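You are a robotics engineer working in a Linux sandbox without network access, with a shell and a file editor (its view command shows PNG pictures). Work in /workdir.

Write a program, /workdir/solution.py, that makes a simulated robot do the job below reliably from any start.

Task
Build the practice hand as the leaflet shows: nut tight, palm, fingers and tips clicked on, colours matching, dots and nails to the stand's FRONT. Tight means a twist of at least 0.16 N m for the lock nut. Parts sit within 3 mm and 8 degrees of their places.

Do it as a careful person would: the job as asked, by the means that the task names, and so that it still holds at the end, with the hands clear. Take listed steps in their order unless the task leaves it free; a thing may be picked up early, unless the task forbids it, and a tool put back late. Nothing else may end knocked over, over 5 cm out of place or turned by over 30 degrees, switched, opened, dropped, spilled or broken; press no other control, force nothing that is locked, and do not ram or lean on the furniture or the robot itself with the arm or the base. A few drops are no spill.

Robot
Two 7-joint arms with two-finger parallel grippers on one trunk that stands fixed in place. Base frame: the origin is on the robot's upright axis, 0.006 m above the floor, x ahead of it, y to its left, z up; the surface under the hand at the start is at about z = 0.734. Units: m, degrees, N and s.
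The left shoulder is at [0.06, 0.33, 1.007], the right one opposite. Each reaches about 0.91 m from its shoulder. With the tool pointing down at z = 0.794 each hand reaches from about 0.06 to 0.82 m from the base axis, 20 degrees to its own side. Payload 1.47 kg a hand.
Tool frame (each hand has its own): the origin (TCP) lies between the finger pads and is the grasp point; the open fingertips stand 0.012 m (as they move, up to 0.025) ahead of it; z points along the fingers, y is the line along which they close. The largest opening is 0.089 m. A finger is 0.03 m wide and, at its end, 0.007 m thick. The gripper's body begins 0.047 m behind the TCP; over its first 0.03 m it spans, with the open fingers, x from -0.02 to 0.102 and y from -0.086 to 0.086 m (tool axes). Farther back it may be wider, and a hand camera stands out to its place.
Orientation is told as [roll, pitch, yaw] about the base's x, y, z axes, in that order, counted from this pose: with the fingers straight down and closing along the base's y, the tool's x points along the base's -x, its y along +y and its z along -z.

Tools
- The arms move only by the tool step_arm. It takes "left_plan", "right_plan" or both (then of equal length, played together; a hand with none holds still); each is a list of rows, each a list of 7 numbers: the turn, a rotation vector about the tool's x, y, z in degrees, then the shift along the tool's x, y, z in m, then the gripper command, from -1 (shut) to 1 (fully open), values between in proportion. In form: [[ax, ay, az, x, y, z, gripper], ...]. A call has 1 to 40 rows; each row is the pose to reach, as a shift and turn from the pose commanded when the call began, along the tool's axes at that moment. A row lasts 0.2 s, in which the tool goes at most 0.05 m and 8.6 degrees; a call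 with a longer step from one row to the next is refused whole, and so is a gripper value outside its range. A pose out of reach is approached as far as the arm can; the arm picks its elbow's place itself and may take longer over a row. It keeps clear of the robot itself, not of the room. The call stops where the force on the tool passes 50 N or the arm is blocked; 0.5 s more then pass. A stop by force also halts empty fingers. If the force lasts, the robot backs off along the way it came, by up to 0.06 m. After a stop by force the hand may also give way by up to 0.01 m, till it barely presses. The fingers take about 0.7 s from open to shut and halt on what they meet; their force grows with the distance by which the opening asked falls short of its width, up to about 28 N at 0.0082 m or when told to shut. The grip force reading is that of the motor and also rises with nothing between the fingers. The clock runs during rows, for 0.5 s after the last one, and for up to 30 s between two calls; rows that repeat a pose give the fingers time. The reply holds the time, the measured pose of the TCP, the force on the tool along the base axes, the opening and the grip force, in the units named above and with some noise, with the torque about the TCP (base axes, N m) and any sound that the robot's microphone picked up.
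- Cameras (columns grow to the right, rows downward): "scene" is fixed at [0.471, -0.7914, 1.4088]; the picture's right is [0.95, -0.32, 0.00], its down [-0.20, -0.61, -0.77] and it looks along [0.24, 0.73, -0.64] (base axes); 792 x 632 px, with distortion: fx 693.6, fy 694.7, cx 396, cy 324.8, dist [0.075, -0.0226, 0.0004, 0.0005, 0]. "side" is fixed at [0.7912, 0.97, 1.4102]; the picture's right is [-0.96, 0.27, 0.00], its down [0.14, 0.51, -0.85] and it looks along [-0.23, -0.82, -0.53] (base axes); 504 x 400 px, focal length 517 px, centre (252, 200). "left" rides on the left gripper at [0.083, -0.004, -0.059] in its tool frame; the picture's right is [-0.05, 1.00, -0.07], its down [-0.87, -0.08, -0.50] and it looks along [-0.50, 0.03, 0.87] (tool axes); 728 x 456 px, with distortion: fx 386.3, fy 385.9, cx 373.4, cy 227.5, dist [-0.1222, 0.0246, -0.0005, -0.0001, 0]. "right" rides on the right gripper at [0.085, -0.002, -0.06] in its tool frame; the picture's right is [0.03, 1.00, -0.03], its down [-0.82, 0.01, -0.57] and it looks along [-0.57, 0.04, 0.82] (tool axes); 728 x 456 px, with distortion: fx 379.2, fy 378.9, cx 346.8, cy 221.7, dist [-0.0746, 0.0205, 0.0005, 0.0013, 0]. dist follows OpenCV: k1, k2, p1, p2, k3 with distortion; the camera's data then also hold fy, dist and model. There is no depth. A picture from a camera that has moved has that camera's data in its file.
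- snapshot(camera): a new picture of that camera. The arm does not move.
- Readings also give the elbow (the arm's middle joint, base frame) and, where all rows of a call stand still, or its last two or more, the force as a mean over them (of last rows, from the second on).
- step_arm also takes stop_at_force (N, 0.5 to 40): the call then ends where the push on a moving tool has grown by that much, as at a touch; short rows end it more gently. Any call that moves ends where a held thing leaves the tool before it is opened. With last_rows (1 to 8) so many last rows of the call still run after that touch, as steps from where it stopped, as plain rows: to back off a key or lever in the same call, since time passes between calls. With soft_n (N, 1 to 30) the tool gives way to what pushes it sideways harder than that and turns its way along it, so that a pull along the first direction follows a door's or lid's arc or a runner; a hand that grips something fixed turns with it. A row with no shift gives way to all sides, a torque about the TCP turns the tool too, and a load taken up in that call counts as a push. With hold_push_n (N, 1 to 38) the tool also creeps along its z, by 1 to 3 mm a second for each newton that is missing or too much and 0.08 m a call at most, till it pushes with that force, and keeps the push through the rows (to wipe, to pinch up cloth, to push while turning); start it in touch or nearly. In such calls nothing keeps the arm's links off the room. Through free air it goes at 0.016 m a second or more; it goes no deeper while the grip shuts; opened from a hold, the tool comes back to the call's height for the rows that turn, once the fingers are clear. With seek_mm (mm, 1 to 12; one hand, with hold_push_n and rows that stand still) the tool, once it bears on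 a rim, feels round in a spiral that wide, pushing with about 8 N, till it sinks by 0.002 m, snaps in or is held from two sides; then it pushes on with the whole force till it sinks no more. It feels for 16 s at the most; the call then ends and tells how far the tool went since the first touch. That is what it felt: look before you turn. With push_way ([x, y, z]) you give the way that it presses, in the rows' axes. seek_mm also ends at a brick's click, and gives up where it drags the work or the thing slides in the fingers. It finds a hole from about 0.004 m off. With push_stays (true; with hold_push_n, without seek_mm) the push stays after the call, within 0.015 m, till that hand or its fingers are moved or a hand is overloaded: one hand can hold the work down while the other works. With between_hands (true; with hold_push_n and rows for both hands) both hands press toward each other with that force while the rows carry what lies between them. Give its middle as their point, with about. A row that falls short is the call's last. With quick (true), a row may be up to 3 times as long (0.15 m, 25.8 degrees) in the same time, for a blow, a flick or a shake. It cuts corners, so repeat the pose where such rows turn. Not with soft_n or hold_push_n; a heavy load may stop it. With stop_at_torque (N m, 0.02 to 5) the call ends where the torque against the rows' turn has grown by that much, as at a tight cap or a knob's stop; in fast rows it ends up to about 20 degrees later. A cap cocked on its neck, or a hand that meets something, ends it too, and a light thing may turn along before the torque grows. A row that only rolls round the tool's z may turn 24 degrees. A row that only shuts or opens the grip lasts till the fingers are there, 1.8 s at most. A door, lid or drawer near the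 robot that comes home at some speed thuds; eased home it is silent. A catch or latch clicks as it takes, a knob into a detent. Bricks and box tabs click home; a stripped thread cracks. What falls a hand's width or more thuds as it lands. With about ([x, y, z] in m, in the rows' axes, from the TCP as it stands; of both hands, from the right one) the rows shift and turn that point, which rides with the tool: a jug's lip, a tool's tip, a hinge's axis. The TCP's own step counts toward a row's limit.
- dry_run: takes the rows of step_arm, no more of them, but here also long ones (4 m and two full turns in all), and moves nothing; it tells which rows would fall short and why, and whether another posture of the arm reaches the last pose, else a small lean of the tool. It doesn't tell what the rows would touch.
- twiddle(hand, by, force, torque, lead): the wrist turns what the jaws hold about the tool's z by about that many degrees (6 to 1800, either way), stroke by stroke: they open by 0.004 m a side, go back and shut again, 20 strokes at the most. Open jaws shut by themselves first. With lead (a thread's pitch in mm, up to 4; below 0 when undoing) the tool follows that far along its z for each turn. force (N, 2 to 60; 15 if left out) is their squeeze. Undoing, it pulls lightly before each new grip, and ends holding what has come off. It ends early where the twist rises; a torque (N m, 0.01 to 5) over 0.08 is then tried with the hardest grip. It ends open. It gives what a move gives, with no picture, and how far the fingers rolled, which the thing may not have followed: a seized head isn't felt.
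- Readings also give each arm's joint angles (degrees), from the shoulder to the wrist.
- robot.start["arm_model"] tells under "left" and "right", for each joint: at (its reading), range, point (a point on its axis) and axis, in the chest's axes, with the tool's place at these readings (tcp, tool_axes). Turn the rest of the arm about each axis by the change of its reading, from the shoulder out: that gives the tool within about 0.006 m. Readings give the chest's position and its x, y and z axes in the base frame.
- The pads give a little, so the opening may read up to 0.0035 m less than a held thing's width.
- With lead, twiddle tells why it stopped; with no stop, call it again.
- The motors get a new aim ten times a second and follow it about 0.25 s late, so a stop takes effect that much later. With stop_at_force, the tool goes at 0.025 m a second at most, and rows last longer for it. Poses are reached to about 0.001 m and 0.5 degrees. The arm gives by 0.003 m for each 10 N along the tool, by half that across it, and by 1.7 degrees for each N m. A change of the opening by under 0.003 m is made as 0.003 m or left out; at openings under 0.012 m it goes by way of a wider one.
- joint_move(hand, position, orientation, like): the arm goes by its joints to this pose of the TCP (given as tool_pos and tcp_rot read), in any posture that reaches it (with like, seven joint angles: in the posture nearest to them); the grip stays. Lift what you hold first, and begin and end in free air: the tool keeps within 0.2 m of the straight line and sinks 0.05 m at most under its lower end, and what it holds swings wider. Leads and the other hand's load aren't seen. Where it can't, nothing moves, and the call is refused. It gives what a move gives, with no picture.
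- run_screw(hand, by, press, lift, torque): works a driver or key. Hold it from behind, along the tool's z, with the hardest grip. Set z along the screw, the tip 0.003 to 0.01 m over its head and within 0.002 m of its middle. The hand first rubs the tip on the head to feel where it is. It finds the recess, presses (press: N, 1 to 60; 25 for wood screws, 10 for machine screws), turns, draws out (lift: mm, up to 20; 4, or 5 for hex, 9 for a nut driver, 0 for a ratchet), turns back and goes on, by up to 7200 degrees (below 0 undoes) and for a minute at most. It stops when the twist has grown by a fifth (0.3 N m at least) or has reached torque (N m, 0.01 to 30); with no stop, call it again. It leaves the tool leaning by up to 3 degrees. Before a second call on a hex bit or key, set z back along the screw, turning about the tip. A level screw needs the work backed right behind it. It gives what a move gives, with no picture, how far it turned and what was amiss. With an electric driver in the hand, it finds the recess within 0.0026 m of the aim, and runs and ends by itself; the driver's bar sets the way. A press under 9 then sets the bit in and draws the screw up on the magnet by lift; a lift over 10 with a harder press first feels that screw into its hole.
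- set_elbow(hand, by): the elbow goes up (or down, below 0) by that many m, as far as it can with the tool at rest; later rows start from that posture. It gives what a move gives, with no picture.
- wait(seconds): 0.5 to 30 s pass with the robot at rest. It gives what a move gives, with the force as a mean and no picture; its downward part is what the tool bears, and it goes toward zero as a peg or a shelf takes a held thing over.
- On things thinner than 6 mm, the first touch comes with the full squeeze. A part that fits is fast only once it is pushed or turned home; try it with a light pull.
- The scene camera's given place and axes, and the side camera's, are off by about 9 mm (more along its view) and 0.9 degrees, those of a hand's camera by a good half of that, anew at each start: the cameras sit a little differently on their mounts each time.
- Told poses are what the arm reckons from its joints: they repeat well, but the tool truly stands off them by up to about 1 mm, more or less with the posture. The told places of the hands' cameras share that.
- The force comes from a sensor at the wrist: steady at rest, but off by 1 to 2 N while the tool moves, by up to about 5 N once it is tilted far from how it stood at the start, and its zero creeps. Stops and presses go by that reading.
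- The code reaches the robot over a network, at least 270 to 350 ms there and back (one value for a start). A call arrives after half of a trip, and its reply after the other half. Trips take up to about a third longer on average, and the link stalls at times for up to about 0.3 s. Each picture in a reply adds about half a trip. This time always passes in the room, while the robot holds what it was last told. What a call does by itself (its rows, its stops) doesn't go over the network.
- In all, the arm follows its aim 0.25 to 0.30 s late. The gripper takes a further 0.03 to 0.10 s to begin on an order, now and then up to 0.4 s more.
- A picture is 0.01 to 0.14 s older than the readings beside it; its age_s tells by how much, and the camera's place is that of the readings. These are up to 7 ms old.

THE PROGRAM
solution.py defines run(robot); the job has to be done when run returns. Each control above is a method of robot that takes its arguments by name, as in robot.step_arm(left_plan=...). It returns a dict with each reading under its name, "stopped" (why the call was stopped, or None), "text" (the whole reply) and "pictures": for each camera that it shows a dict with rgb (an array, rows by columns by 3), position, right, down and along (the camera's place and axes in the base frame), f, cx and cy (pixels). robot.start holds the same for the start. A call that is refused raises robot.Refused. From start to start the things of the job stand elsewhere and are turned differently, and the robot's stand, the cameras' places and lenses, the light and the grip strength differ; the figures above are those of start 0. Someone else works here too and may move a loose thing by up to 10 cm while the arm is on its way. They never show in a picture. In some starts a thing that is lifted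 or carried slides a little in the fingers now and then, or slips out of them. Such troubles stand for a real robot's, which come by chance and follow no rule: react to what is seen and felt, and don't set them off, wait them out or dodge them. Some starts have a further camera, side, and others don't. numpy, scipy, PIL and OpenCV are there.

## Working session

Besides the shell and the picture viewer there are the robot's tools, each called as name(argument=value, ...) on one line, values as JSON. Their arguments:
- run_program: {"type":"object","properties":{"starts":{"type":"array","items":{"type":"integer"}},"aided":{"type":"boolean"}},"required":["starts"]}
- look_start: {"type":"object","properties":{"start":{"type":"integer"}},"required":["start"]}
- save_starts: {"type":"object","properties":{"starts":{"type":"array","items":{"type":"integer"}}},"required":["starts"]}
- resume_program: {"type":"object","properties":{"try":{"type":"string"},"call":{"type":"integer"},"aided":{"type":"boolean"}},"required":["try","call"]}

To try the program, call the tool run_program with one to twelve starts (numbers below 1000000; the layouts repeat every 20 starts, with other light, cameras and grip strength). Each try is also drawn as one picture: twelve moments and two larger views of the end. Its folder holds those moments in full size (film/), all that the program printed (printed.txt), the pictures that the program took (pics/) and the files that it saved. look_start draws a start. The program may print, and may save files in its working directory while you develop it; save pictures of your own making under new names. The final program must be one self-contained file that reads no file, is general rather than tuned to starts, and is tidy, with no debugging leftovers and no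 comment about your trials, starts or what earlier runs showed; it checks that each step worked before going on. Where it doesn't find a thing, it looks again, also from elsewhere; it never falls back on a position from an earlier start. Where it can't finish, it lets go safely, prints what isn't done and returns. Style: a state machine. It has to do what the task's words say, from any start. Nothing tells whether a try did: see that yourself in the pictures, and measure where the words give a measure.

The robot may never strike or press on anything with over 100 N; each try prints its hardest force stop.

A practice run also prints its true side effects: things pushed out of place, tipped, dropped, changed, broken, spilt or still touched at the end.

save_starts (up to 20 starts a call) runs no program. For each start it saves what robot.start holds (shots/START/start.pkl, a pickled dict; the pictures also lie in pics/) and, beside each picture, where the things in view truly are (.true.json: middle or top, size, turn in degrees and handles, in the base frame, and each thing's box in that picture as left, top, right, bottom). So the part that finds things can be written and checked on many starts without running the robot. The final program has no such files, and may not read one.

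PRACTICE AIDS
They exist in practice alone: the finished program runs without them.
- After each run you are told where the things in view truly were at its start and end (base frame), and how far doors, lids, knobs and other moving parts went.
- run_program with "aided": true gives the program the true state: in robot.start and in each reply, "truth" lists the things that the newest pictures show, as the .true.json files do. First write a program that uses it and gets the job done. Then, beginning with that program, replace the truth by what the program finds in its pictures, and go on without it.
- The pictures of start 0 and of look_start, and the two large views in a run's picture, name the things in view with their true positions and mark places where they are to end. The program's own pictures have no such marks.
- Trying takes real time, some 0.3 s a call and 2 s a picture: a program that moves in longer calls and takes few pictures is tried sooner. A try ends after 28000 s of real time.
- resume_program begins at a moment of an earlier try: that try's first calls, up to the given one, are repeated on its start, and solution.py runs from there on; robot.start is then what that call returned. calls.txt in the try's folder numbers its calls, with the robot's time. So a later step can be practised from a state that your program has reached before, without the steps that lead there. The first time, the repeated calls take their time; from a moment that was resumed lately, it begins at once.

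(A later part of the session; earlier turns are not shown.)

```bash
cd /workdir && cat src/e_view.py src/f_fit.py src/h_bench.py src/i_mover.py
```

```text
# ---------------------------------------------------------------- pictures

# Each colour's ranges of hue, saturation and lightness, reckoned from the board's grey.
COLOURS = {"skin": ((-64, -24), (0.17, 0.5), (-0.4, 2)), "brass": ((-95, -60), (0.45, 3), (-0.9, 2)),
           "black": ((-180, 180), (-1, 0.08), (-4, -0.33)), "white": ((-180, 180), (-1, 0.14), (0.2, 2)),
           "steel": ((-180, 180), (-1, 0.1), (-4, 2)), "hole": ((-180, 180), (-1, 3), (-4, -0.3)),
           "red": ((-22, 8), (0.55, 3), (-0.9, 0.25)), "pink": ((3, 26), (0.3, 0.75), (0.0, 2)),
           "purple": ((38, 70), (0.2, 3), (-1.2, 0.5)), "teal": ((155, 215), (0.12, 3), (-1.2, 0.6)),
           "yellow": ((-95, -66), (0.42, 3), (-0.5, 2))}


def within(value, low, high, soft):
    """1 inside a range, falling to 0 over soft beyond it."""
    return np.clip(1 + np.minimum(value - low, high - value) / soft, 0, 1)


class View:
    """One picture with its camera."""

    def __init__(self, picture, hand=None, joints=None):
        self.hand, self.joints, self.tool = hand, joints, None
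        self.rgb = np.ascontiguousarray(picture["rgb"], np.uint8)
        self.smooth = cv2.GaussianBlur(self.rgb.astype(np.float32), (0, 0), 0.7)
        self.size = np.array(self.rgb.shape[1::-1])
        self.focal = np.array([picture["f"], picture.get("fy", picture["f"])])
        self.centre = np.array([picture["cx"], picture["cy"]]) - 0.5
        self.dist = np.array(picture.get("dist", np.zeros(5)), float)
        axes = np.c_[picture["right"], picture["down"], picture["along"]]
        self.told = pose(Rotation.from_matrix(axes).as_matrix(), np.array(picture["position"]) * 1e3)
        self.pose = self.told
        self.grey = np.ones(3)
        self.blockers, self.maps = [], {}

    def project(self, points, base=WORLD):
        c = apply(inv(self.pose) @ base, points)
        depth = np.maximum(c[..., 2], 1.0)
        x, y = np.clip(c[..., 0] / depth, -2.5, 2.5), np.clip(c[..., 1] / depth, -2.5, 2.5)
        k1, k2, p1, p2, k3 = self.dist
        r = np.minimum(x * x + y * y, 2.5)
        gain = 1 + r * (k1 + r * (k2 + r * k3)) + 2 * (p1 * y + p2 * x)
        return np.stack([x * gain + p2 * r, y * gain + p1 * r], -1) * self.focal + self.centre

    def rays(self, pixels):
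        """The directions of pixels, in the camera's axes."""
        flat = ((np.asarray(pixels, float) - self.centre) / self.focal).reshape(-1, 1, 2)
        flat = cv2.undistortPointsIter(flat, np.eye(3), self.dist, None, None, (3, 30, 1e-8))
        return unit(np.c_[flat[:, 0], np.ones(len(flat))])

    def inside(self, pixels, border=3):
        return ((pixels > border) & (pixels < self.size - 1 - border)).all(-1)

    def shows(self, points, others=(), margin=1.0):
        """Which of the points are in the picture and behind no gripper or other thing."""
        shown = self.inside(self.project(points))
        eye, middle = self.pose[:3, 3], points.mean(0)
        spread = norm(points - middle).max() + margin
        for shape, T in (*self.blockers, *others):
            back = inv(T)
            here, at, local = apply(back, eye), apply(back, middle), apply(back, points)
            way = unit(at - here)
            for solid in shape.solids:
                off = solid.middle - here
                if off @ off - (off @ way) ** 2 < (solid.radius + spread) ** 2:
                    shown &= ~solid.crossed(local, here, margin)
        return shown

    def covered(self, things, margin):
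        """A mask of the pixels that things cover, widened by a margin in pixels."""
        mask = np.zeros(self.rgb.shape[:2], np.uint8)
        for shape, T in things:
            for solid in shape.solids:
                if apply(inv(self.pose) @ T, solid.corners)[:, 2].min() > 2:
                    hull = cv2.convexHull(self.project(solid.corners, T).round().astype(np.int32))
                    cv2.fillConvexPoly(mask, hull, 1)
                    cv2.polylines(mask, [hull], True, 1, 2 * margin + 1)
        return mask

    @cached_property
    def free(self):
        return self.covered(self.blockers, 4) == 0

    def sample(self, pixels):
        """The colours at pixels, scaled so that the board's grey is 1."""
        flat = pixels.astype(np.float32).reshape(len(pixels), -1, 2)
        colours = cv2.remap(self.smooth, flat, None, cv2.INTER_LINEAR, borderMode=cv2.BORDER_REPLICATE)
        return colours.reshape(pixels.shape[:-1] + (3,)) / np.float32(self.grey)

    @cached_property
    def tones(self):
        """Each pixel's redness, blueness and lightness, as logarithms."""
        red, green, blue = cv2.split(np.log(self.smooth / np.float32(self.grey) + np.float32(0.05)))
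        return cv2.merge([red - green, blue - green, np.maximum(red, np.maximum(green, blue))])

    def likeness(self, colour):
        """How well each pixel matches a colour, from 0 to 1."""
        if colour not in self.maps:
            (hue_low, hue_high), saturations, lightnesses = COLOURS[colour]
            redness, blueness, lightness = cv2.split(self.tones)
            saturation, hue = cv2.cartToPolar(redness, blueness, angleInDegrees=True)
            middle = (hue_low + hue_high) / 2
            self.maps[colour] = (within(middle + wrap(hue - middle), hue_low, hue_high, 10)
                                 * within(saturation, *saturations, max(0.06, 0.3 * saturations[0]))
                                 * within(lightness, *lightnesses, 0.2)).astype(np.float16)
        return self.maps[colour]


# ---------------------------------------------------------------- fitting shapes to pictures

CONTRAST = np.array([[0.33, 0.33, 0.33], [1, -1, 0], [0.5, 0.5, -1]], np.float32).T


def outline(shape, T, view, others=()):
    """The visible points of a shape's outlines, in its own axes, and their normals in the picture."""
    eye, found = apply(inv(T), view.pose[:3, 3]), [np.zeros((0, 5))]
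    for piece in shape.solids + shape.marks:
        flat = isinstance(piece, Mark)
        if piece.colour is None or flat and unit(eye - piece.middle) @ piece.normal < piece.steep:
            continue
        pixels = view.project(piece.corners, T)
        first = cv2.convexHull(pixels.astype(np.float32), returnPoints=False)[:, 0]
        second = np.roll(first, -1)
        sides = pixels[second] - pixels[first]
        run = np.r_[0, np.cumsum(norm(sides) + 1e-6)]
        count = int(min(run[-1] / 2.5, 150)) + 1
        at = (np.arange(count) + 0.5) / count * run[-1]
        k = np.searchsorted(run, at) - 1
        t = ((at - run[k]) / (run[k + 1] - run[k]))[:, None]
        points = piece.corners[first[k]] * (1 - t) + piece.corners[second[k]] * t
        hidden = np.zeros(count, bool)
        for solid in shape.solids:
            if solid is not piece and not (flat and solid.distance(piece.middle) < 0.6):
                hidden |= solid.crossed(points, eye, -0.3 if flat else 0.3, behind=solid.colour == piece.colour)
        found.append(np.c_[points, unit(sides[k][:, ::-1] * [1, -1])][~hidden])
    found = np.vstack(found)
    if len(found):
        found = found[view.shows(apply(T, found[:, :3]), others)]
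    return found[:, :3], found[:, 3:]


def edges(view, pixels, normals, reach):
    """How far along each normal the nearest strong edge lies, and how clear it is (0 to 1)."""
    steps = np.arange(-reach - 1.5, reach + 1.6, 0.5)
    line = pixels[:, None] + normals[:, None] * steps[:, None]
    along = (normals[:, ::-1] * [1, -1])[:, None]
    profile = (view.sample(line - along) + view.sample(line) + view.sample(line + along)) @ CONTRAST / 3
    slope, steps = norm(profile[:, 4:] - profile[:, :-4]), steps[3:-3]
    before, here, after = slope[:, :-2], slope[:, 1:-1], slope[:, 2:]
    merit = (here >= before) * (here > after) * here * np.exp(-0.85 * (steps / reach) ** 2)
    best = np.arange(len(merit)), merit.argmax(1)
    a, b, c = before[best], here[best], after[best]
    offset = steps[best[1]] + 0.25 * np.clip((a - c) / np.minimum(a - 2 * b + c, -1e-9), -1, 1)
    return offset, np.clip((b - 0.04) / 0.15, 0, 1) * (merit[best] > 0)


def robust_step(slopes, offsets, trust, reach, spread, moved):
    """The least-squares step that explains the offsets, heeding no outliers and straying little from the start."""
    prior, step = 1 / np.maximum(spread, 1e-3) ** 2, np.zeros(len(moved))
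    for scale in np.array([0.6, 0.4, 0.25, 0.25]) * reach:
        weighted = slopes.T * (trust / (1 + ((offsets - slopes @ step) / scale) ** 2))
        step = np.linalg.solve(weighted @ slopes + np.diag(prior), weighted @ offsets - prior * moved)
    return step


def refine(shape, T, views, spread, others=(), reaches=(6, 4, 3, 2, 2), axes=WORLD, pivot=None):
    """The pose near T that lays a shape's outlines on the pictures' edges.

    spread tells how far T may be off: three angles about the pivot and three lengths, along the given axes.
    """
    moved = np.zeros(6)
    centre = pose(axes[:3, :3], apply(T, shape.middle if pivot is None else pivot))

    def placed(x):
        return centre @ pose(turn(x[:3]), x[3:]) @ inv(centre) @ T

    for reach in reaches:
        now, nearby = placed(moved), [placed(moved + d) for d in 0.01 * np.eye(6)]
        rows = [np.zeros((0, 8))]
        for view in views:
            points, normals = outline(shape, now, view, others)
            if len(points) > 3:
                pixels = view.project(points, now)
                slopes = [((view.project(points, P) - pixels) * normals).sum(1) * 100 for P in nearby]
                rows.append(np.column_stack([*slopes, *edges(view, pixels, normals, reach)]))
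        rows = np.vstack(rows)
        moved += robust_step(rows[:, :6], rows[:, 6], 0.5 * rows[:, 7], reach, spread, moved)
    return placed(moved)


def support(shape, T, views, others=()):
    """The share of a shape's visible outlines that lies on edges of the pictures."""
    hits = [np.zeros(6)]
    for view in views:
        points, normals = outline(shape, T, view, others)
        if len(points):
            offset, clear = edges(view, view.project(points, T), normals, 4)
            slack = 0.7 + 0.4 * view.focal[0] / norm(T[:3, 3] - view.pose[:3, 3])
            hits.append(clear * np.exp(-0.5 * (offset / slack) ** 2))
    return np.concatenate(hits).mean()


# ---------------------------------------------------------------- the work place

def zone(*corners):
    return Solid(None, *corners)


TABLE_EDGE = BOARD_Y[0] - 61
UNSEEN = Shape([zone(box((250, 1500), (-1500, 1500), (0, 895))), zone(box((885, 1500), (-1500, 1500), (0, 1100)))])
OFF_LIMITS = Shape(dict(
    board=zone(box(BOARD_X, BOARD_Y, (-50, 0))),
    table=zone(box((-1000, 1000), (TABLE_EDGE, 900), (-700, -BOARD_THICK))),
    tub=zone(box((-900, -428), (-190, 260), (-50, 78)), box((-900, -470), (-150, 200), (145,))),
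    towel=zone(box((490, 900), (-190, 200), (-50, 0)), box((540, 900), (-190, 200), (65,))),
    leaflet=zone(box((-480, 300), (177, 600), (-50, -8)), box((-480, 300), (290, 600), (320,)))).values())
TRUNK = Shape([zone(box((-200, 110), (-240, 240), (0, 1030))), zone(box((-200, 205), (-490, 490), (0, 750)))])


class Bench:
    """What is known of the work place: the board, the stand, the parts and the room that the arms keep out of."""

    def __init__(self, parts):
        self.parts, self.board, self.stand, self.surveyed = parts, None, None, False

    def loose(self):
        """The shapes and poses of the parts that lie about."""
        return [(p.shape, p.pose) for p in self.parts if p.pose is not None and p.stage is Stage.LOOSE]

    def things(self, but=()):
        """The shapes and poses of all that stands on the table."""
        fixed = [] if self.board is None else [(STAND, self.stand), (PINS, self.board)]
        return fixed + [(p.shape, p.pose) for p in self.parts if p.pose is not None and p not in but]

    def built(self):
        """The stand with the parts that are known to sit on it, as one shape."""
        return joined([(STAND, WORLD)] + [(p.shape, inv(self.stand) @ p.pose) for p in self.parts if p.stage is Stage.CHECKED])

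    def move_stand(self, T):
        for part in self.parts:
            if part.stage >= Stage.MOUNTED:
                part.pose = T @ inv(self.stand) @ part.pose
        self.stand = T

    def seat(self, part):
        return (part.parent.pose if part.parent else self.stand) @ part.seat

    def summit(self):
        """The height of the highest point of what is built so far."""
        return max([self.stand[2, 3] + ROD_TOP] + [p.pose[2, 3] + p.shape.height for p in self.parts if p.stage >= Stage.MOUNTED])

    def ground(self, points):
        """The height of the stand's foot, the board or the table under points."""
        x, y, _ = np.moveaxis(apply(inv(self.board), points), -1, 0)
        outside = np.max([BOARD_X[0] - x, x - BOARD_X[1], BOARD_Y[0] - y, y - BOARD_Y[1]], 0)
        on_foot = norm(points[..., :2] - self.stand[:2, 3]) < FOOT_RADIUS - 2
        return self.board[2, 3] - BOARD_THICK * (outside > 0) + FOOT_TOP * on_foot

    def room(self, points):
        """The least distance of points from the zones that are off limits."""
        zones = [(TRUNK, WORLD), (UNSEEN, WORLD) if self.board is None else (OFF_LIMITS, self.board)]
        return min(solid.distance(local).min() for shape, T in zones
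                   for local in [apply(inv(T), points)] for solid in shape.solids)


# ---------------------------------------------------------------- moving about

LINK_RADIUS = 55.0
SIGHT = unit([-0.42, 0, 0.91])


@dataclass
class Hold:
    """A part in the jaws, with its pose in the tool's axes."""
    part: "Part"
    pose: np.ndarray
    width: float


def box_gaps(boxes, points):
    """The distance from each box to the nearest of the points."""
    d = np.maximum(boxes[:, None, 0] - points, points - boxes[:, None, 1])
    return (norm(np.maximum(d, 0)) + np.minimum(d.max(-1), 0)).min(1, initial=1e3)


def box_corners(boxes):
    return boxes[:, list(itertools.product((0, 1), repeat=3)), np.arange(3)]


class Mover:
    """Takes the arms from posture to posture, clear of the work and of each other."""

    def __init__(self, rig, bench):
        self.rig, self.bench = rig, bench
        self.holds, self.trails = dict.fromkeys(HANDS), {hand: [] for hand in HANDS}
        self.homes = {hand: self.home_posture(hand) for hand in HANDS}

    def home_posture(self, hand):
        arm = self.rig.arms[hand]
        postures = arm.postures(pose(frame([0.6, 0, -1], X), arm.shoulder * [1, 1.2, 1] + [400, 0, 90]))
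        return postures[np.argmin(arm.strain(postures) + abs(postures[:, [2, 6]]).sum(1) / 200)]

    def check_hold(self, hand):
        hold = self.holds[hand]
        if hold and self.rig.opening(hand) < 0.6 * hold.width:
            self.holds[hand], hold.part.last_seen = None, self.rig.tool(hand)[:3, 3]
            self.rig.jaws(hand, hold.width)
            raise Trouble(f"the {hold.part.name} slipped out of the jaws")

    def held_pose(self, hand):
        return self.rig.tool(hand) @ self.holds[hand].pose

    def tool_for(self, hand, T, any_yaw):
        """The tool's pose that gives the held part the pose T; with any_yaw it is turned no more than need be."""
        if any_yaw:
            now = self.held_pose(hand)[:3, :3]
            T = pose(turn_onto(now @ T[2, :3], Z) @ now, T[:3, 3])
        return T @ inv(self.holds[hand].pose)

    def links(self, hand, joints):
        """The tool's pose, and the centres of balls that hold the arm."""
        arm = self.rig.arms[hand]
        T, (elbow, bend, wrist, back, neck) = arm.forward(joints)
        return T, np.vstack([np.linspace(arm.shoulder, elbow, 5), (elbow + bend) / 2, np.linspace(bend, wrist, 6), back, neck])

    def boxes(self, hand, opening=None):
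        hold = self.holds[hand]
        opening = round(self.rig.opening(hand) if opening is None else opening)
        if hold is None:
            return gripper_boxes(opening, opening)
        corners = apply(hold.pose, hold.part.shape.corners)
        return np.r_[gripper_boxes(opening, opening), [[corners.min(0), corners.max(0)]]]

    def gauge(self, hand, opening=None, beside=None):
        """A function that tells an arm's clearance in a posture, beside the other arm as it stands or is given."""
        boxes, other = self.boxes(hand, opening), OTHER[hand]
        corners = box_corners(boxes).reshape(-1, 3)
        low, high = corners.min(0) - 40, corners.max(0) + 40
        there, balls = self.links(other, self.rig.joints(other) if beside is None else beside)
        things = self.bench.things() + [(gripper_shape(round(self.rig.opening(other))), there)]
        if self.holds[other]:
            things.append((self.holds[other].part.shape, there @ self.holds[other].pose))
        cloud = np.vstack([apply(T, shape.sketch) for shape, T in things])

        def clearance(joints):
            T, own = self.links(hand, joints)
            local = apply(inv(T), cloud)
            return min(box_gaps(boxes, local[((local > low) & (local < high)).all(1)]).min(),
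                       box_gaps(boxes, apply(inv(T), balls)).min() - LINK_RADIUS - 10,
                       cdist(own, cloud).min() - LINK_RADIUS, cdist(own, balls).min() - 2 * LINK_RADIUS - 15,
                       self.bench.room(apply(T, corners)), self.bench.room(own[3:]) - LINK_RADIUS,
                       3 * (box_gaps(boxes, apply(inv(T), own[:10])).min() - LINK_RADIUS))
        return clearance

    def passable(self, hand, start, end, clearance, ends):
        """Whether the arm can swing straight from one posture to another; near the ends it may pass closer."""
        arm = self.rig.arms[hand]
        way = np.linspace(start, end, int(abs(end - start).max() / 2) + 8)
        places = arm.forward(way)[0][:, :3, 3]
        if (norm(places - np.linspace(places[0], places[-1], len(way))).max() > 160
                or places[:, 2].min() < min(places[0, 2], places[-1, 2]) - 35):
            return False
        needed = np.minimum(np.min([gap + 0.2 * norm(places - place) for place, gap in ends], 0), 28)
        return all(clearance(way[i]) > needed[i] for i in np.argsort(np.arange(len(way)) * 0.618 % 1)[::-1])

    def waypoints(self, hand, start, goal, extra):
        """Postures by which an arm may go: where it has been, above and behind the straight way, and some at random."""
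        arm = self.rig.arms[hand]
        first, last = arm.forward(np.array([start, goal]))[0]
        nodes = [self.homes[hand], *self.trails[hand][-5:-1], arm.nudged(start, -70 * first[:3, 2]), arm.nudged(goal, -70 * last[:3, 2])]
        steps = itertools.product((0, 0.3, 0.5, 0.7, 1), (50 * Z, 120 * Z, 230 * Z, 100 * (Z - X), 330 * Z - 80 * X), [0])
        strays = zip(DICE.random(extra), DICE.normal(130 * Z - 50 * X, 80, (extra, 3)), DICE.normal(0, 20, (extra, 7)))
        for share, step, bend in (*steps, *strays):
            between = start + share * (goal - start) + bend
            nodes.append(arm.nudged(between, blend(first, last, share)[:3, 3] + step - arm.forward(between)[0][:3, 3]))
        return nodes

    def route(self, hand, goal, extra=0):
        """The postures by which the arm gets to the goal, or None. A part is best carried low over the board."""
        arm, start, clearance = self.rig.arms[hand], self.rig.joints(hand), self.gauge(hand)
        ends = [(arm.forward(q)[0][:3, 3], min(clearance(q), 8) - 2) for q in (start, goal)]
        if self.passable(hand, start, goal, clearance, ends):
            return [goal]
        nodes = [start, goal] + [q for q in self.waypoints(hand, start, goal, extra) if clearance(q) > 10]
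        _, depth, height = apply(WORLD if self.bench.board is None else inv(self.bench.board), arm.forward(np.array(nodes))[0][:, :3, 3]).T
        peril = bool(self.holds[hand]) * (height / 5 + np.maximum(BOARD_Y[0] + 30 - depth, 0))
        cost = cdist(nodes, nodes, "chebyshev") + 20 + 30 * arm.strain(np.array(nodes)) + peril
        while True:
            before = dijkstra(cost, indices=0, return_predecessors=True)[1]
            if before[1] < 0:
                return None
            path = [1]
            while path[0]:
                path.insert(0, before[path[0]])
            for i, j in itertools.pairwise(path):
                if not self.passable(hand, nodes[i], nodes[j], clearance, ends):
                    cost[i, j] = cost[j, i] = 0
                    break
            else:
                return [nodes[i] for i in path[1:]]

    def is_at(self, hand, posture):
        return abs(posture - self.rig.joints(hand)).max() < 12 and max(apart(self.rig.tool(hand), self.links(hand, posture)[0])) < 3

    def travel(self, hand, goal, route=None):
        if self.is_at(hand, goal):
            return
        other = OTHER[hand]
        route = route or self.route(hand, goal) or self.route(hand, goal, 40)
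        if route is None and not self.holds[other] and (way_home := self.route(other, self.homes[other], 40)):
            self.travel(other, self.homes[other], way_home)
            route = self.route(hand, goal, 80)
        if route is None:
            raise Trouble(f"no free way for the {hand} arm")
        for posture in route:
            self.sweep_to(hand, posture)
            self.trails[hand].append(self.rig.joints(hand))

    def sweep_to(self, hand, goal):
        """Swings straight to a posture, in stretches so short that the robot takes no way of its own."""
        start = self.rig.joints(hand)
        tools = self.rig.arms[hand].forward(np.linspace(start, goal, 9))[0]
        turned = sum(apart(A, B)[1] for A, B in itertools.pairwise(tools))
        for posture in np.linspace(start, goal, int(max(abs(goal - start).max() / 40, turned / 50)) + 2)[1:]:
            stopped = self.rig.swing(hand, posture)["stopped"]
            self.check_hold(hand)
            if stopped:
                raise Trouble(f"the {hand} arm was stopped: {stopped}")

    def park(self, hand):
        self.travel(hand, self.homes[hand])

    def posture(self, hand, *poses, near=None):
        """The easiest posture at the first pose from which the arm can go on through the others, and its cost."""
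        arm, later, cost = self.rig.arms[hand], None, 0
        for T in reversed(poses):
            postures = arm.postures(T)
            if not len(postures):
                return None, np.inf
            if later is not None:
                step = cdist(postures, later, "chebyshev")
                cost = (cost + np.where(step < 35, step / 30, np.inf)).min(1)
            later, cost = postures, cost + arm.strain(postures) / len(poses)
        cost += abs(later - (self.rig.joints(hand) if near is None else near)).max(1) / 150
        return (later[cost.argmin()] if np.isfinite(cost.min()) else None), cost.min()

    def viewpoint(self, hand, target, way, distance, rolls=range(0, 360, 30)):
        """The easiest free posture in which a hand's camera looks at a target along a way, and its cost."""
        options, clearance = [], self.gauge(hand)
        upright = frame(way, Z + 0.3 * unit(target - self.rig.arms[hand].shoulder))
        for roll in rolls:
            R = upright @ rot(2, roll) @ frame(SIGHT, X).T
            options.append(self.posture(hand, pose(R, target - distance * unit(way) - R @ [84, 0, -60])))
        for posture, cost in sorted(options, key=itemgetter(1)):
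            if posture is not None and clearance(posture) > 14:
                return posture, cost
        return None, np.inf


def downward(azimuth, slope):
    """The direction that runs along an azimuth and so many degrees below the level."""
    return rot(2, azimuth) @ rot(1, slope) @ X
```

```bash
cd /workdir && cat src/k_parts_find.py src/n_eyes.py
```

```text
# ---------------------------------------------------------------- finding the parts

WORK_X, WORK_Y = (-440, 510), (-185, 215)
GOOD_FIT = 0.3
STRESS = {"skin": 1, "brass": 1, "black": 1, "white": 1.5, "hole": 1.5}


def balance(views, board):
    """The board's grey as one camera sees it."""
    places = apply(board, grid(range(-370, 371, 10), range(-115, 136, 10)))
    return np.median(np.vstack([np.multiply(colours[shown], view.grey) for view in views
                                for colours, shown in [colours_at(view, places)]]), 0)


def plainness(view, board):
    """How much each pixel looks like the bare board or table that lies behind it, from 0 to 1."""
    if "plain" not in view.maps:
        around = apply(board, np.r_[box(range(-400, 480, 8), (-160, -150, 170, 185), (-8,)), box((410, 440, 470), range(-150, 180, 8), (-8,))])
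        colours, shown = colours_at(view, around)
        red, green, blue = np.log(np.median(colours[shown], 0) + 0.05) if shown.sum() > 8 else np.zeros(3)
        on_board = np.zeros(view.rgb.shape[:2], np.uint8)
        pixels = view.project(grid(np.linspace(*BOARD_X, 40), np.linspace(*BOARD_Y, 15)), board)
        for cell in np.stack([pixels[:-1, :-1], pixels[1:, :-1], pixels[1:, 1:], pixels[:-1, 1:]], 2).reshape(-1, 4, 2):
            if view.inside(cell, -150).all():
                cv2.fillConvexPoly(on_board, cell.astype(np.int32), 1)
        table = (within(norm(view.tones[..., :2] - [red - green, blue - green]), 0, 0.04, 0.08)
                 * within(view.tones[..., 2] - red, -9, 0.1, 0.25))
        grey = within(norm(view.tones[..., :2]), 0, 0.04, 0.05) * within(view.tones[..., 2], -0.2, 0.15, 0.15)
        view.maps["plain"] = np.where(cv2.erode(on_board, None), grey, np.maximum(table, grey)).astype(np.float16)
    return view.maps["plain"]


def spot_pixels(shape, colour, poses, view):
    """Where a shape's spots of one colour show in a view for each pose, and the area that each shows."""
    points, normals, seen = shape.spots[colour]
    R, p = poses[:, :3, :3], poses[:, None, :3, 3]
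    eye = unit(((view.pose[:3, 3] - p) @ R)[:, 0] - shape.middle)
    areas = np.maximum(eye @ normals.T - 0.15 * norm(normals), 0) * seen[(eye @ BEARINGS.T).argmax(1)]
    return view.project(points @ R.transpose(0, 2, 1) + p), areas


def agreement(shape, T, views, others=()):
    """For each colour of a shape: the area that the views show in this colour, and the area that they should."""
    tally = {colour: np.zeros(2) for colour in shape.spots}
    for view, colour in itertools.product(views, shape.spots):
        (pixels,), (areas,) = spot_pixels(shape, colour, T[None], view)
        shown = view.shows(apply(T, shape.spots[colour][0]), others)
        u, v = pixels[shown].round().astype(int).T
        areas = areas[shown] * (view.focal[0] / norm(T[:3, 3] - view.pose[:3, 3])) ** 2
        tally[colour] += areas @ view.likeness(colour)[v, u], areas.sum()
    return tally


def quality(shape, T, views, others=()):
    """How well a shape in a pose matches the edges and the colours of the views, from 0 to 1."""
    right, due = np.array(list(agreement(shape, T, views, others).values())).T
    weight = due / (due + 0.04 * due.sum() + 1)
    return support(shape, T, views, others) * (weight @ (right / (due + 1))) / (weight.sum() + 1e-6)


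def views_of(views, point, most=5):
    """The nearest of the views that show a point."""
    shown = [view for view in views if view.shows(point[None], margin=3)[0] and view.inside(view.project(point), 12)]
    return sorted(shown, key=lambda view: norm(view.pose[:3, 3] - point))[:most]


class Finder:
    """Looks for parts that rest on the board or the table, in a set of views."""

    def __init__(self, bench, views):
        self.bench, self.views = bench, views
        self.things, self.maps = [], {}

    def evidence(self, view, colour):
        """What each pixel says for (up to 1) or against (down to -1) something new of a colour."""
        if (view, colour) not in self.maps:
            like, plain = view.likeness(colour).astype(np.float32), plainness(view, self.bench.board).astype(np.float32)
            evidence = like * (1 - 0.95 * plain) - (1 - like) * (0.4 + 0.4 * plain)
            evidence[view.covered(self.things, 1) > 0] = -0.05
            evidence[~view.free] = evidence[[0, -1]] = evidence[:, [0, -1]] = 0
            self.maps[view, colour] = evidence
        return self.maps[view, colour]

    def lookup(self, view, colour, pixels):
        u, v = (np.clip(pixels[..., k] + 0.5, 0, view.size[k] - 1).astype(np.int32) for k in (0, 1))
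        return self.evidence(view, colour)[v, u]

    def clues(self, colour, heights, blur, most):
        """The places on the ground over which the views agree on seeing a colour."""
        places = apply(self.bench.board, grid(np.arange(*WORK_X, 2), np.arange(*WORK_Y, 2)))
        places[..., 2] = self.bench.ground(places)
        merit = np.full(places.shape[:2], -1.0)
        for height in heights:
            total, count = 0, 0.7
            for view in self.views:
                said = self.lookup(view, colour, view.project(places + height * Z))
                weight = (said != 0) * np.minimum((350 / norm(places - view.pose[:3, 3])) ** 3, 1.5)
                total, count = total + weight * np.maximum(said, -0.15), count + weight
            merit = np.maximum(merit, ndimage.gaussian_filter(total / count, blur / 2))
        peaks = (merit == ndimage.maximum_filter(merit, 11 + int(blur))) & (merit > 0.06)
        return list(places[peaks][np.argsort(-merit[peaks])[:most]])

    def guesses(self, shape, place):
        """Unlike resting poses near a place, each with the area that speaks for it and that area's share."""
        yaws = np.arange(0, 360, 15)
        turns = np.vstack([rot(2, yaws if shape.keyed or tilt == 90 else [0]) @ rot(0, tilt) @ rot(2, roll)
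                           for tilt, roll in shape.rests])
        poses = pose(turns, place - turns @ shape.middle * [1, 1, 0] - (turns[:, 2] @ shape.corners.T).min(1)[:, None] * Z)
        steps = grid(*[np.linspace(-1, 1, 9)] * 2).reshape(-1, 3)
        steps = steps[norm(steps) < 1.1] * (9 + 0.25 * shape.radius)
        merit, ideal = np.zeros((len(poses), len(steps))), np.ones(len(poses))
        views = views_of(self.views, place + 10 * Z, 4)
        for view, colour in itertools.product(views, shape.spots):
            pixels, areas = spot_pixels(shape, colour, poses, view)
            which, spot = np.nonzero(areas)
            moves = (view.project(place + steps + 10 * Z) - view.project(place + 10 * Z)).astype(np.float32)
            said = self.lookup(view, colour, pixels[which, spot, None].astype(np.float32) + moves)
            shares = csr_matrix((areas[which, spot], (which, np.arange(len(which)))), (len(poses), len(which)))
            merit += STRESS.get(colour, 4) / len(views) * (shares @ said)
            ideal += STRESS.get(colour, 4) / len(views) * (shares @ (said[:, len(steps) // 2] != 0))
        poses[:, :3, 3] += steps[merit.argmax(1)]
        merit, kept = merit.max(1), []
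        share = merit / ideal
        for k in np.argsort(-merit / np.sqrt(ideal)):
            alike = (poses[k, :3, :3] * poses[kept, :3, :3]).sum(1)[:, 0 if shape is PALM else 2:].min(1)
            if (alike < (0.3 if share.max() > 0.5 else 0.8)).all():
                kept.append(k)
        return [(merit[k], share[k], poses[k]) for k in kept]

    def leanings(self, shape, T):
        """A guess as it is and, where it lies across the board's edge, also leaning on that."""
        yield T
        corners = apply(T, shape.corners)
        ground = self.bench.ground(corners)
        if np.ptp(ground) > 0:
            slope = np.linalg.lstsq(corners[:, :2] - corners[:, :2].mean(0), ground - ground.mean())[0]
            T = about(turn_onto(Z, np.r_[-unit(slope) * min(norm(slope), 0.25), 1]), corners.mean(0)) @ T
            corners = apply(T, shape.corners)
        gap = (corners[:, 2] - self.bench.ground(corners)).min()
        if np.ptp(ground) > 0 or abs(gap) > 2:
            yield shift(-gap * Z) @ T

    def polish(self, shape, T):
        """A guess fitted to the edges, and its quality."""
        views = views_of(self.views, apply(T, shape.middle))
        spread, reach = (7, 7, 12, 4, 4, 3), 2 + shape.radius // 6
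        T = refine(shape, T, views[:3], spread, self.things, (reach, 1 + reach // 2))
        if quality(shape, T, views[:3], self.things) < 0.5 * GOOD_FIT:
            return 0, T
        T = refine(shape, T, views, spread, self.things, (4, 3, 2))
        return quality(shape, T, views, self.things), T

    def places_for(self, parts):
        shape = parts[0].shape
        if parts[0].parent is None:
            return self.clues(shape.solids[0].colour, (10,) if shape.height < 20 else (20, 40), 12, 4)
        places = self.clues("skin", (9,), 4, len(parts) + 4)
        for part in parts:
            for solid in part.shape.solids:
                if solid.colour not in STRESS:
                    places += [p for p in self.clues(solid.colour, (3, 9, 15), 1.5, 2)
                               if all(norm(p - known) > 17 for known in places)]
        return places

    def assign(self, parts, places=None):
        """Gives each of some similar parts the pose that suits it best, no two in one place."""
        self.things, self.maps = self.bench.things(), {}
        heaps, table = [], {}
        for place in places or self.places_for(parts):
            guesses = [self.guesses(part.shape, place) for part in parts]
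            top_merit, top_share = np.max([guess[:2] for found in guesses for guess in found], 0)
            for row, (part, found) in enumerate(zip(parts, guesses)):
                for merit, share, guess in found:
                    if merit < 0.4 * top_merit or share < max(0.72 * top_share - 0.05, 0.03):
                        continue
                    fit, T = max((self.polish(part.shape, T) for T in self.leanings(part.shape, guess)), key=itemgetter(0))
                    centre = apply(T, part.shape.middle)[:2]
                    heap = next((k for k, known in enumerate(heaps) if norm(known - centre) < 15), len(heaps))
                    if fit > table.get((row, heap), (GOOD_FIT,))[0]:
                        heaps[heap:heap + 1], table[row, heap] = [centre], (fit, T)
        fits = np.array([[table.get((row, heap), (0,))[0] for heap in range(len(heaps))] for row in range(len(parts))])
        for row, heap in zip(*linear_sum_assignment(-fits ** 2)):
            if fits[row, heap]:
                parts[row].pose = table[row, heap][1]

    def find(self, parts):
        """Finds what it can of the parts, the large ones first."""
        for shape in (PALM, SLEEVE, COLLAR, NUT):
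            for part in parts:
                if part.shape is shape:
                    self.assign([part])
        small = [part for part in parts if part.parent]
        if small:
            self.assign(small)


# ---------------------------------------------------------------- looking

# The views of one side of the table: how far out, the azimuth and slope of the sight line, and the camera's roll.
SURVEY = ((0.0, -15, 52, 0), (0.4, -70, 58, 0), (1.0, -10, 65, 0), (1.0, 0, 90, -70), (0.6, 75, 66, -100), (0.0, 0, 90, 40))
SIDE = {"left": 1, "right": -1}


class Eyes:
    """Takes the hand cameras to where they can see, and keeps what is known of the parts up to date."""

    def __init__(self, mover):
        self.mover, self.rig, self.bench = mover, mover.rig, mover.bench
        self.cameras = Cameras(mover.rig)

    def visit(self, hand, options):
        """Goes to the first of some postures that can be reached. Tells whether there was one."""
        for posture, _ in options:
            if posture is not None and (route := self.mover.route(hand, posture)):
                self.mover.travel(hand, posture, route)
                return True
        return False

    def snap(self, hand):
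        self.rig.settle()
        return self.cameras.snap(hand)

    def sweep(self, offset):
        """Views of the whole table from both hands."""
        views = []
        for hand, side in SIDE.items():
            self.mover.park(OTHER[hand])
            for out, azimuth, slope, roll in SURVEY:
                target = np.array([690, 90 + side * (60 + 270 * out), 750]) + offset
                outward = unit((target - self.rig.arms[hand].shoulder) * [1, 1, 0])
                ways = [unit(downward(side * azimuth, slope) + lean * outward) for lean in (0, 0.2, 0.5, 1)]
                rolls = side * roll + np.array([-15, 0, 15])
                if self.visit(hand, (self.mover.viewpoint(hand, target, way, 325 / -way[2], rolls) for way in ways)):
                    views.append(self.snap(hand))
        return views

    def first_survey(self, views):
        """Finds the board, the stand and the parts, and by them where the cameras truly sit."""
        calibration, board = Calibration(self.cameras, views), find_board(views)
        if board is None:
            raise Trouble("the board is not to be seen")
        board, = calibration.adjust([(BOARD, board)], (6, 4, 3, 2))
        self.bench.board = self.bench.stand = board
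        for hand in HANDS:
            self.cameras.greys[hand][:] = balance([view for view in views if view.hand == hand], board)
        Finder(self.bench, views).find(self.bench.parts)
        sure = [part for part in self.bench.parts if part.pose is not None and self.match(part, views_of(views, part.centre)) > 0.5]
        board, *poses = calibration.adjust([(BOARD, board)] + [(part.shape, part.pose) for part in sure], (3, 2))
        self.bench.board = self.bench.stand = board
        for part, T in zip(sure, poses):
            part.pose = T

    def survey(self, offset):
        """Looks the whole table over for the stand and all loose parts."""
        views = self.sweep(offset)
        if self.bench.board is None:
            return self.first_survey(views)
        if not self.bench.surveyed:
            stand = find_stand(views, self.bench.built(), self.bench.stand)
            if stand is None:
                raise Trouble("the stand is not to be seen")
            self.bench.move_stand(stand)
        loose = [part for part in self.bench.parts if part.stage is Stage.LOOSE]
        for part in loose:
            part.pose = None
        Finder(self.bench, views).find(loose)

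    def match(self, part, views):
        return quality(part.shape, part.pose, views, self.bench.things([part]))

    def close_views(self, target, distance):
        """Views of a place from two sides."""
        hand = min(HANDS, key=lambda h: norm(target - self.rig.arms[h].shoulder))
        self.mover.park(OTHER[hand])
        azimuth, views = heading(target - self.rig.arms[hand].shoulder), []
        for side in (1, -1):
            options = (self.mover.viewpoint(hand, target, downward(azimuth + side * turned, slope), distance * scale)
                       for scale in (1, 1.3) for turned, slope in ((50, 48), (30, 48), (60, 65), (20, 65), (15, 35)))
            if self.visit(hand, (option for option in options if option[0] is not None and self.sees(hand, option[0], target))):
                views.append(self.snap(hand))
        return views

    def sees(self, hand, posture, target):
        """Whether no other thing hides a place from a hand's camera in a posture."""
        eye = (self.rig.arms[hand].forward(posture)[0] @ self.cameras.mounts[hand])[:3, 3]
        return not any(solid.crossed(apply(inv(T), [target]), apply(inv(T), eye), 6)[0]
                       for shape, T in self.bench.things() if shape.distance(apply(inv(T), [target])) > 7
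                       for solid in shape.solids)

    def search(self, part):
        """Looks for a lost part where it was last seen: on its seat, if that is near, and all around."""
        place, seat = part.last_seen.copy(), self.bench.seat(part)
        if norm(place[:2] - seat[:2, 3]) < 60:
            fit, T = self.on_seat(part, self.close_views(apply(seat, part.shape.middle), 220))
            if fit > GOOD_FIT:
                part.pose, part.stage = T, Stage.MOUNTED
                return
        place[2] = self.bench.ground(place)
        Finder(self.bench, self.close_views(place, 320)).find([part])
        part.last_seen = None

    def inspect(self, part):
        """Looks closely where a part is thought to be. If another lies there, the two were mixed up."""
        place = part.centre
        views = self.close_views(place, 160 + part.shape.radius)
        before = {p: p.pose for p in self.bench.parts if p is not part and part.parent and p.parent and p.stage is Stage.LOOSE}
        place[2] = self.bench.ground(place)
        part.lose()
        Finder(self.bench, views).assign([part, *before], [place])
        if part.pose is None:
            part.pose = next((T for p, T in before.items() if p.pose is not T), None)
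            raise Trouble(f"the {part.name} is not where it seemed to be")

    def confirm(self, part, hand):
        """Makes sure that a part still lies before a hand, and corrects its pose."""
        views, others = [self.snap(hand)], self.bench.things([part])
        upright = part.pose[2, 2] > 0.9
        part.pose = refine(part.shape, part.pose, views, (0.5, 0.5, 4, 1, 1, 0.4) if upright else (4, 0.7, 3, 1, 1, 0.4), others,
                           (8, 5, 3, 2), pose(frame(Z, X if upright else part.pose[:3, 2])))
        if self.match(part, views) < 0.2:
            part.lose()
            raise Trouble(f"the {part.name} is no longer where it was")

    def held(self):
        """The shapes and poses of what the hands hold."""
        return [(hold.part.shape, self.mover.held_pose(hand)) for hand, hold in self.mover.holds.items() if hold]

    def sight_held(self, hand, views=None, tool=None):
        """Measures how a part sits in the jaws."""
        hold, views = self.mover.holds[hand], views or [self.snap(hand)]
        tool, shape, others = self.rig.tool(hand) if tool is None else tool, hold.part.shape, self.bench.things()
        T = tool @ hold.pose
        axes = pose(frame(T[:3, 2], tool[:3, 1]))
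        spread = (2, 1, 6 * shape.keyed, 0.3, 1.2, 1.2) if len(views) == 1 else (3, 2, 6 * shape.keyed, 1, 2, 2)
        rolls = (0, -20, 20) if shape is PALM or shape.keyed and len(views) > 1 else (0,)
        fits = [refine(shape, T @ pose(rot(2, roll)), views, spread, others, (7, 5, 3, 2), axes) for roll in rolls]
        fits.append(refine(shape, T, views, spread, others, (20, 14, 9, 5, 3, 2), axes))
        merits = np.array([quality(shape, fit, views, others) for fit in fits])
        merits[1:] *= 0.9
        hold.pose = inv(tool) @ fits[merits.argmax()]
        return merits.max()

    def watch(self, hand, part):
        """Brings a hand's camera before the stand, where it sees a part's seat."""
        target = apply(self.bench.seat(part), part.travel * Z)
        front = heading(self.bench.stand[:3, 1])
        busy = self.rig.tool(OTHER[hand])
        own = target - apply(busy, self.cameras.mounts[OTHER[hand]][:3, 3])
        ways = [downward(front + azimuth, slope) for azimuth in range(-60, 61, 20) for slope in (12, 25)]
        ways.sort(key=lambda way: abs(way @ unit(own)) + 0.3 * SIDE[hand] * way[1] + 0.01 * abs(heading(way) - front))
        return self.visit(hand, (self.mover.viewpoint(hand, target, way, distance, (-30, 0, 30, 180))
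                                 for distance in (215, 260) for way in ways))

    def track(self, views, part):
        """Corrects the stand's pose, which may shift as a part is put on."""
        built, others = self.bench.built(), self.bench.loose() + (self.held() or [(part.shape, self.bench.seat(part))])
        spread = (0, 0, 3 if built.marks else 0.3, 2, 2, 0)
        for reaches in ((6, 4, 2), (24, 16, 10, 6, 4, 2)):
            T = refine(built, self.bench.stand, views, spread, others, reaches)
            if support(built, T, views, others) > 0.3:
                return self.bench.move_stand(T)
        self.bench.surveyed = False
        raise Trouble("the stand is not where it was")

    def anchor(self, view, part):
        """Shifts a view's camera so that it shows the peg for a part just where that is thought to be."""
        shape, T = (part.parent.shape, part.parent.pose) if part.parent else (STAND, self.bench.stand)
        others = [thing for thing in self.bench.things() if thing[0] is not shape] + self.held()
        top = apply(part.seat, part.travel * Z)
        seen = refine(shape, T, [view], (0.7, 0.7, 0, 0.7, 0.7, 0.5), others, (6, 4, 3, 2), pivot=top)
        view.pose = shift(apply(T, top) - apply(seen, top)) @ view.pose

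    def aim(self, hands):
        """The tool's pose that puts the part in the first hand on its seat, as the hands' cameras see the two."""
        hand, part = hands[0], self.mover.holds[hands[0]].part
        views = [self.snap(h) for h in hands]
        if len(views) > 1:
            self.track(views, part)
        for view in views:
            self.anchor(view, part)
        tool = views[0].pose @ inv(self.cameras.mounts[hand])
        self.sight_held(hand, views, tool)
        return self.rig.tool(hand) @ inv(tool) @ self.mover.tool_for(hand, self.bench.seat(part), not part.shape.keyed)

    def on_seat(self, part, views):
        """How well some views show a part on or just over its seat, and in which pose."""
        self.track(views, part)
        for view in views:
            self.anchor(view, part)
        seat, others = self.bench.seat(part), self.bench.things([part])
        fits = [refine(part.shape, seat @ shift(height * Z), views, (2, 2, 4 * part.shape.keyed, 1, 1, 2), others, (7, 5, 3, 2))
                for height in (0, 0.7 * part.proud)]
        return max(((quality(part.shape, T, views, others), T) for T in fits), key=itemgetter(0))

    def review(self, part, hands=()):
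        """How far a part stands off its seat, seen from where some hands are or else from close by."""
        fit, T = self.on_seat(part, [self.snap(hand) for hand in hands]) if len(hands) > 1 else (0, None)
        if fit < GOOD_FIT:
            fit, T = self.on_seat(part, self.close_views(part.centre, 220))
        if fit < 0.6 * GOOD_FIT:
            part.lose()
            raise Trouble(f"the {part.name} is not on its seat")
        part.pose = T
        return apart(self.bench.seat(part), T)
```

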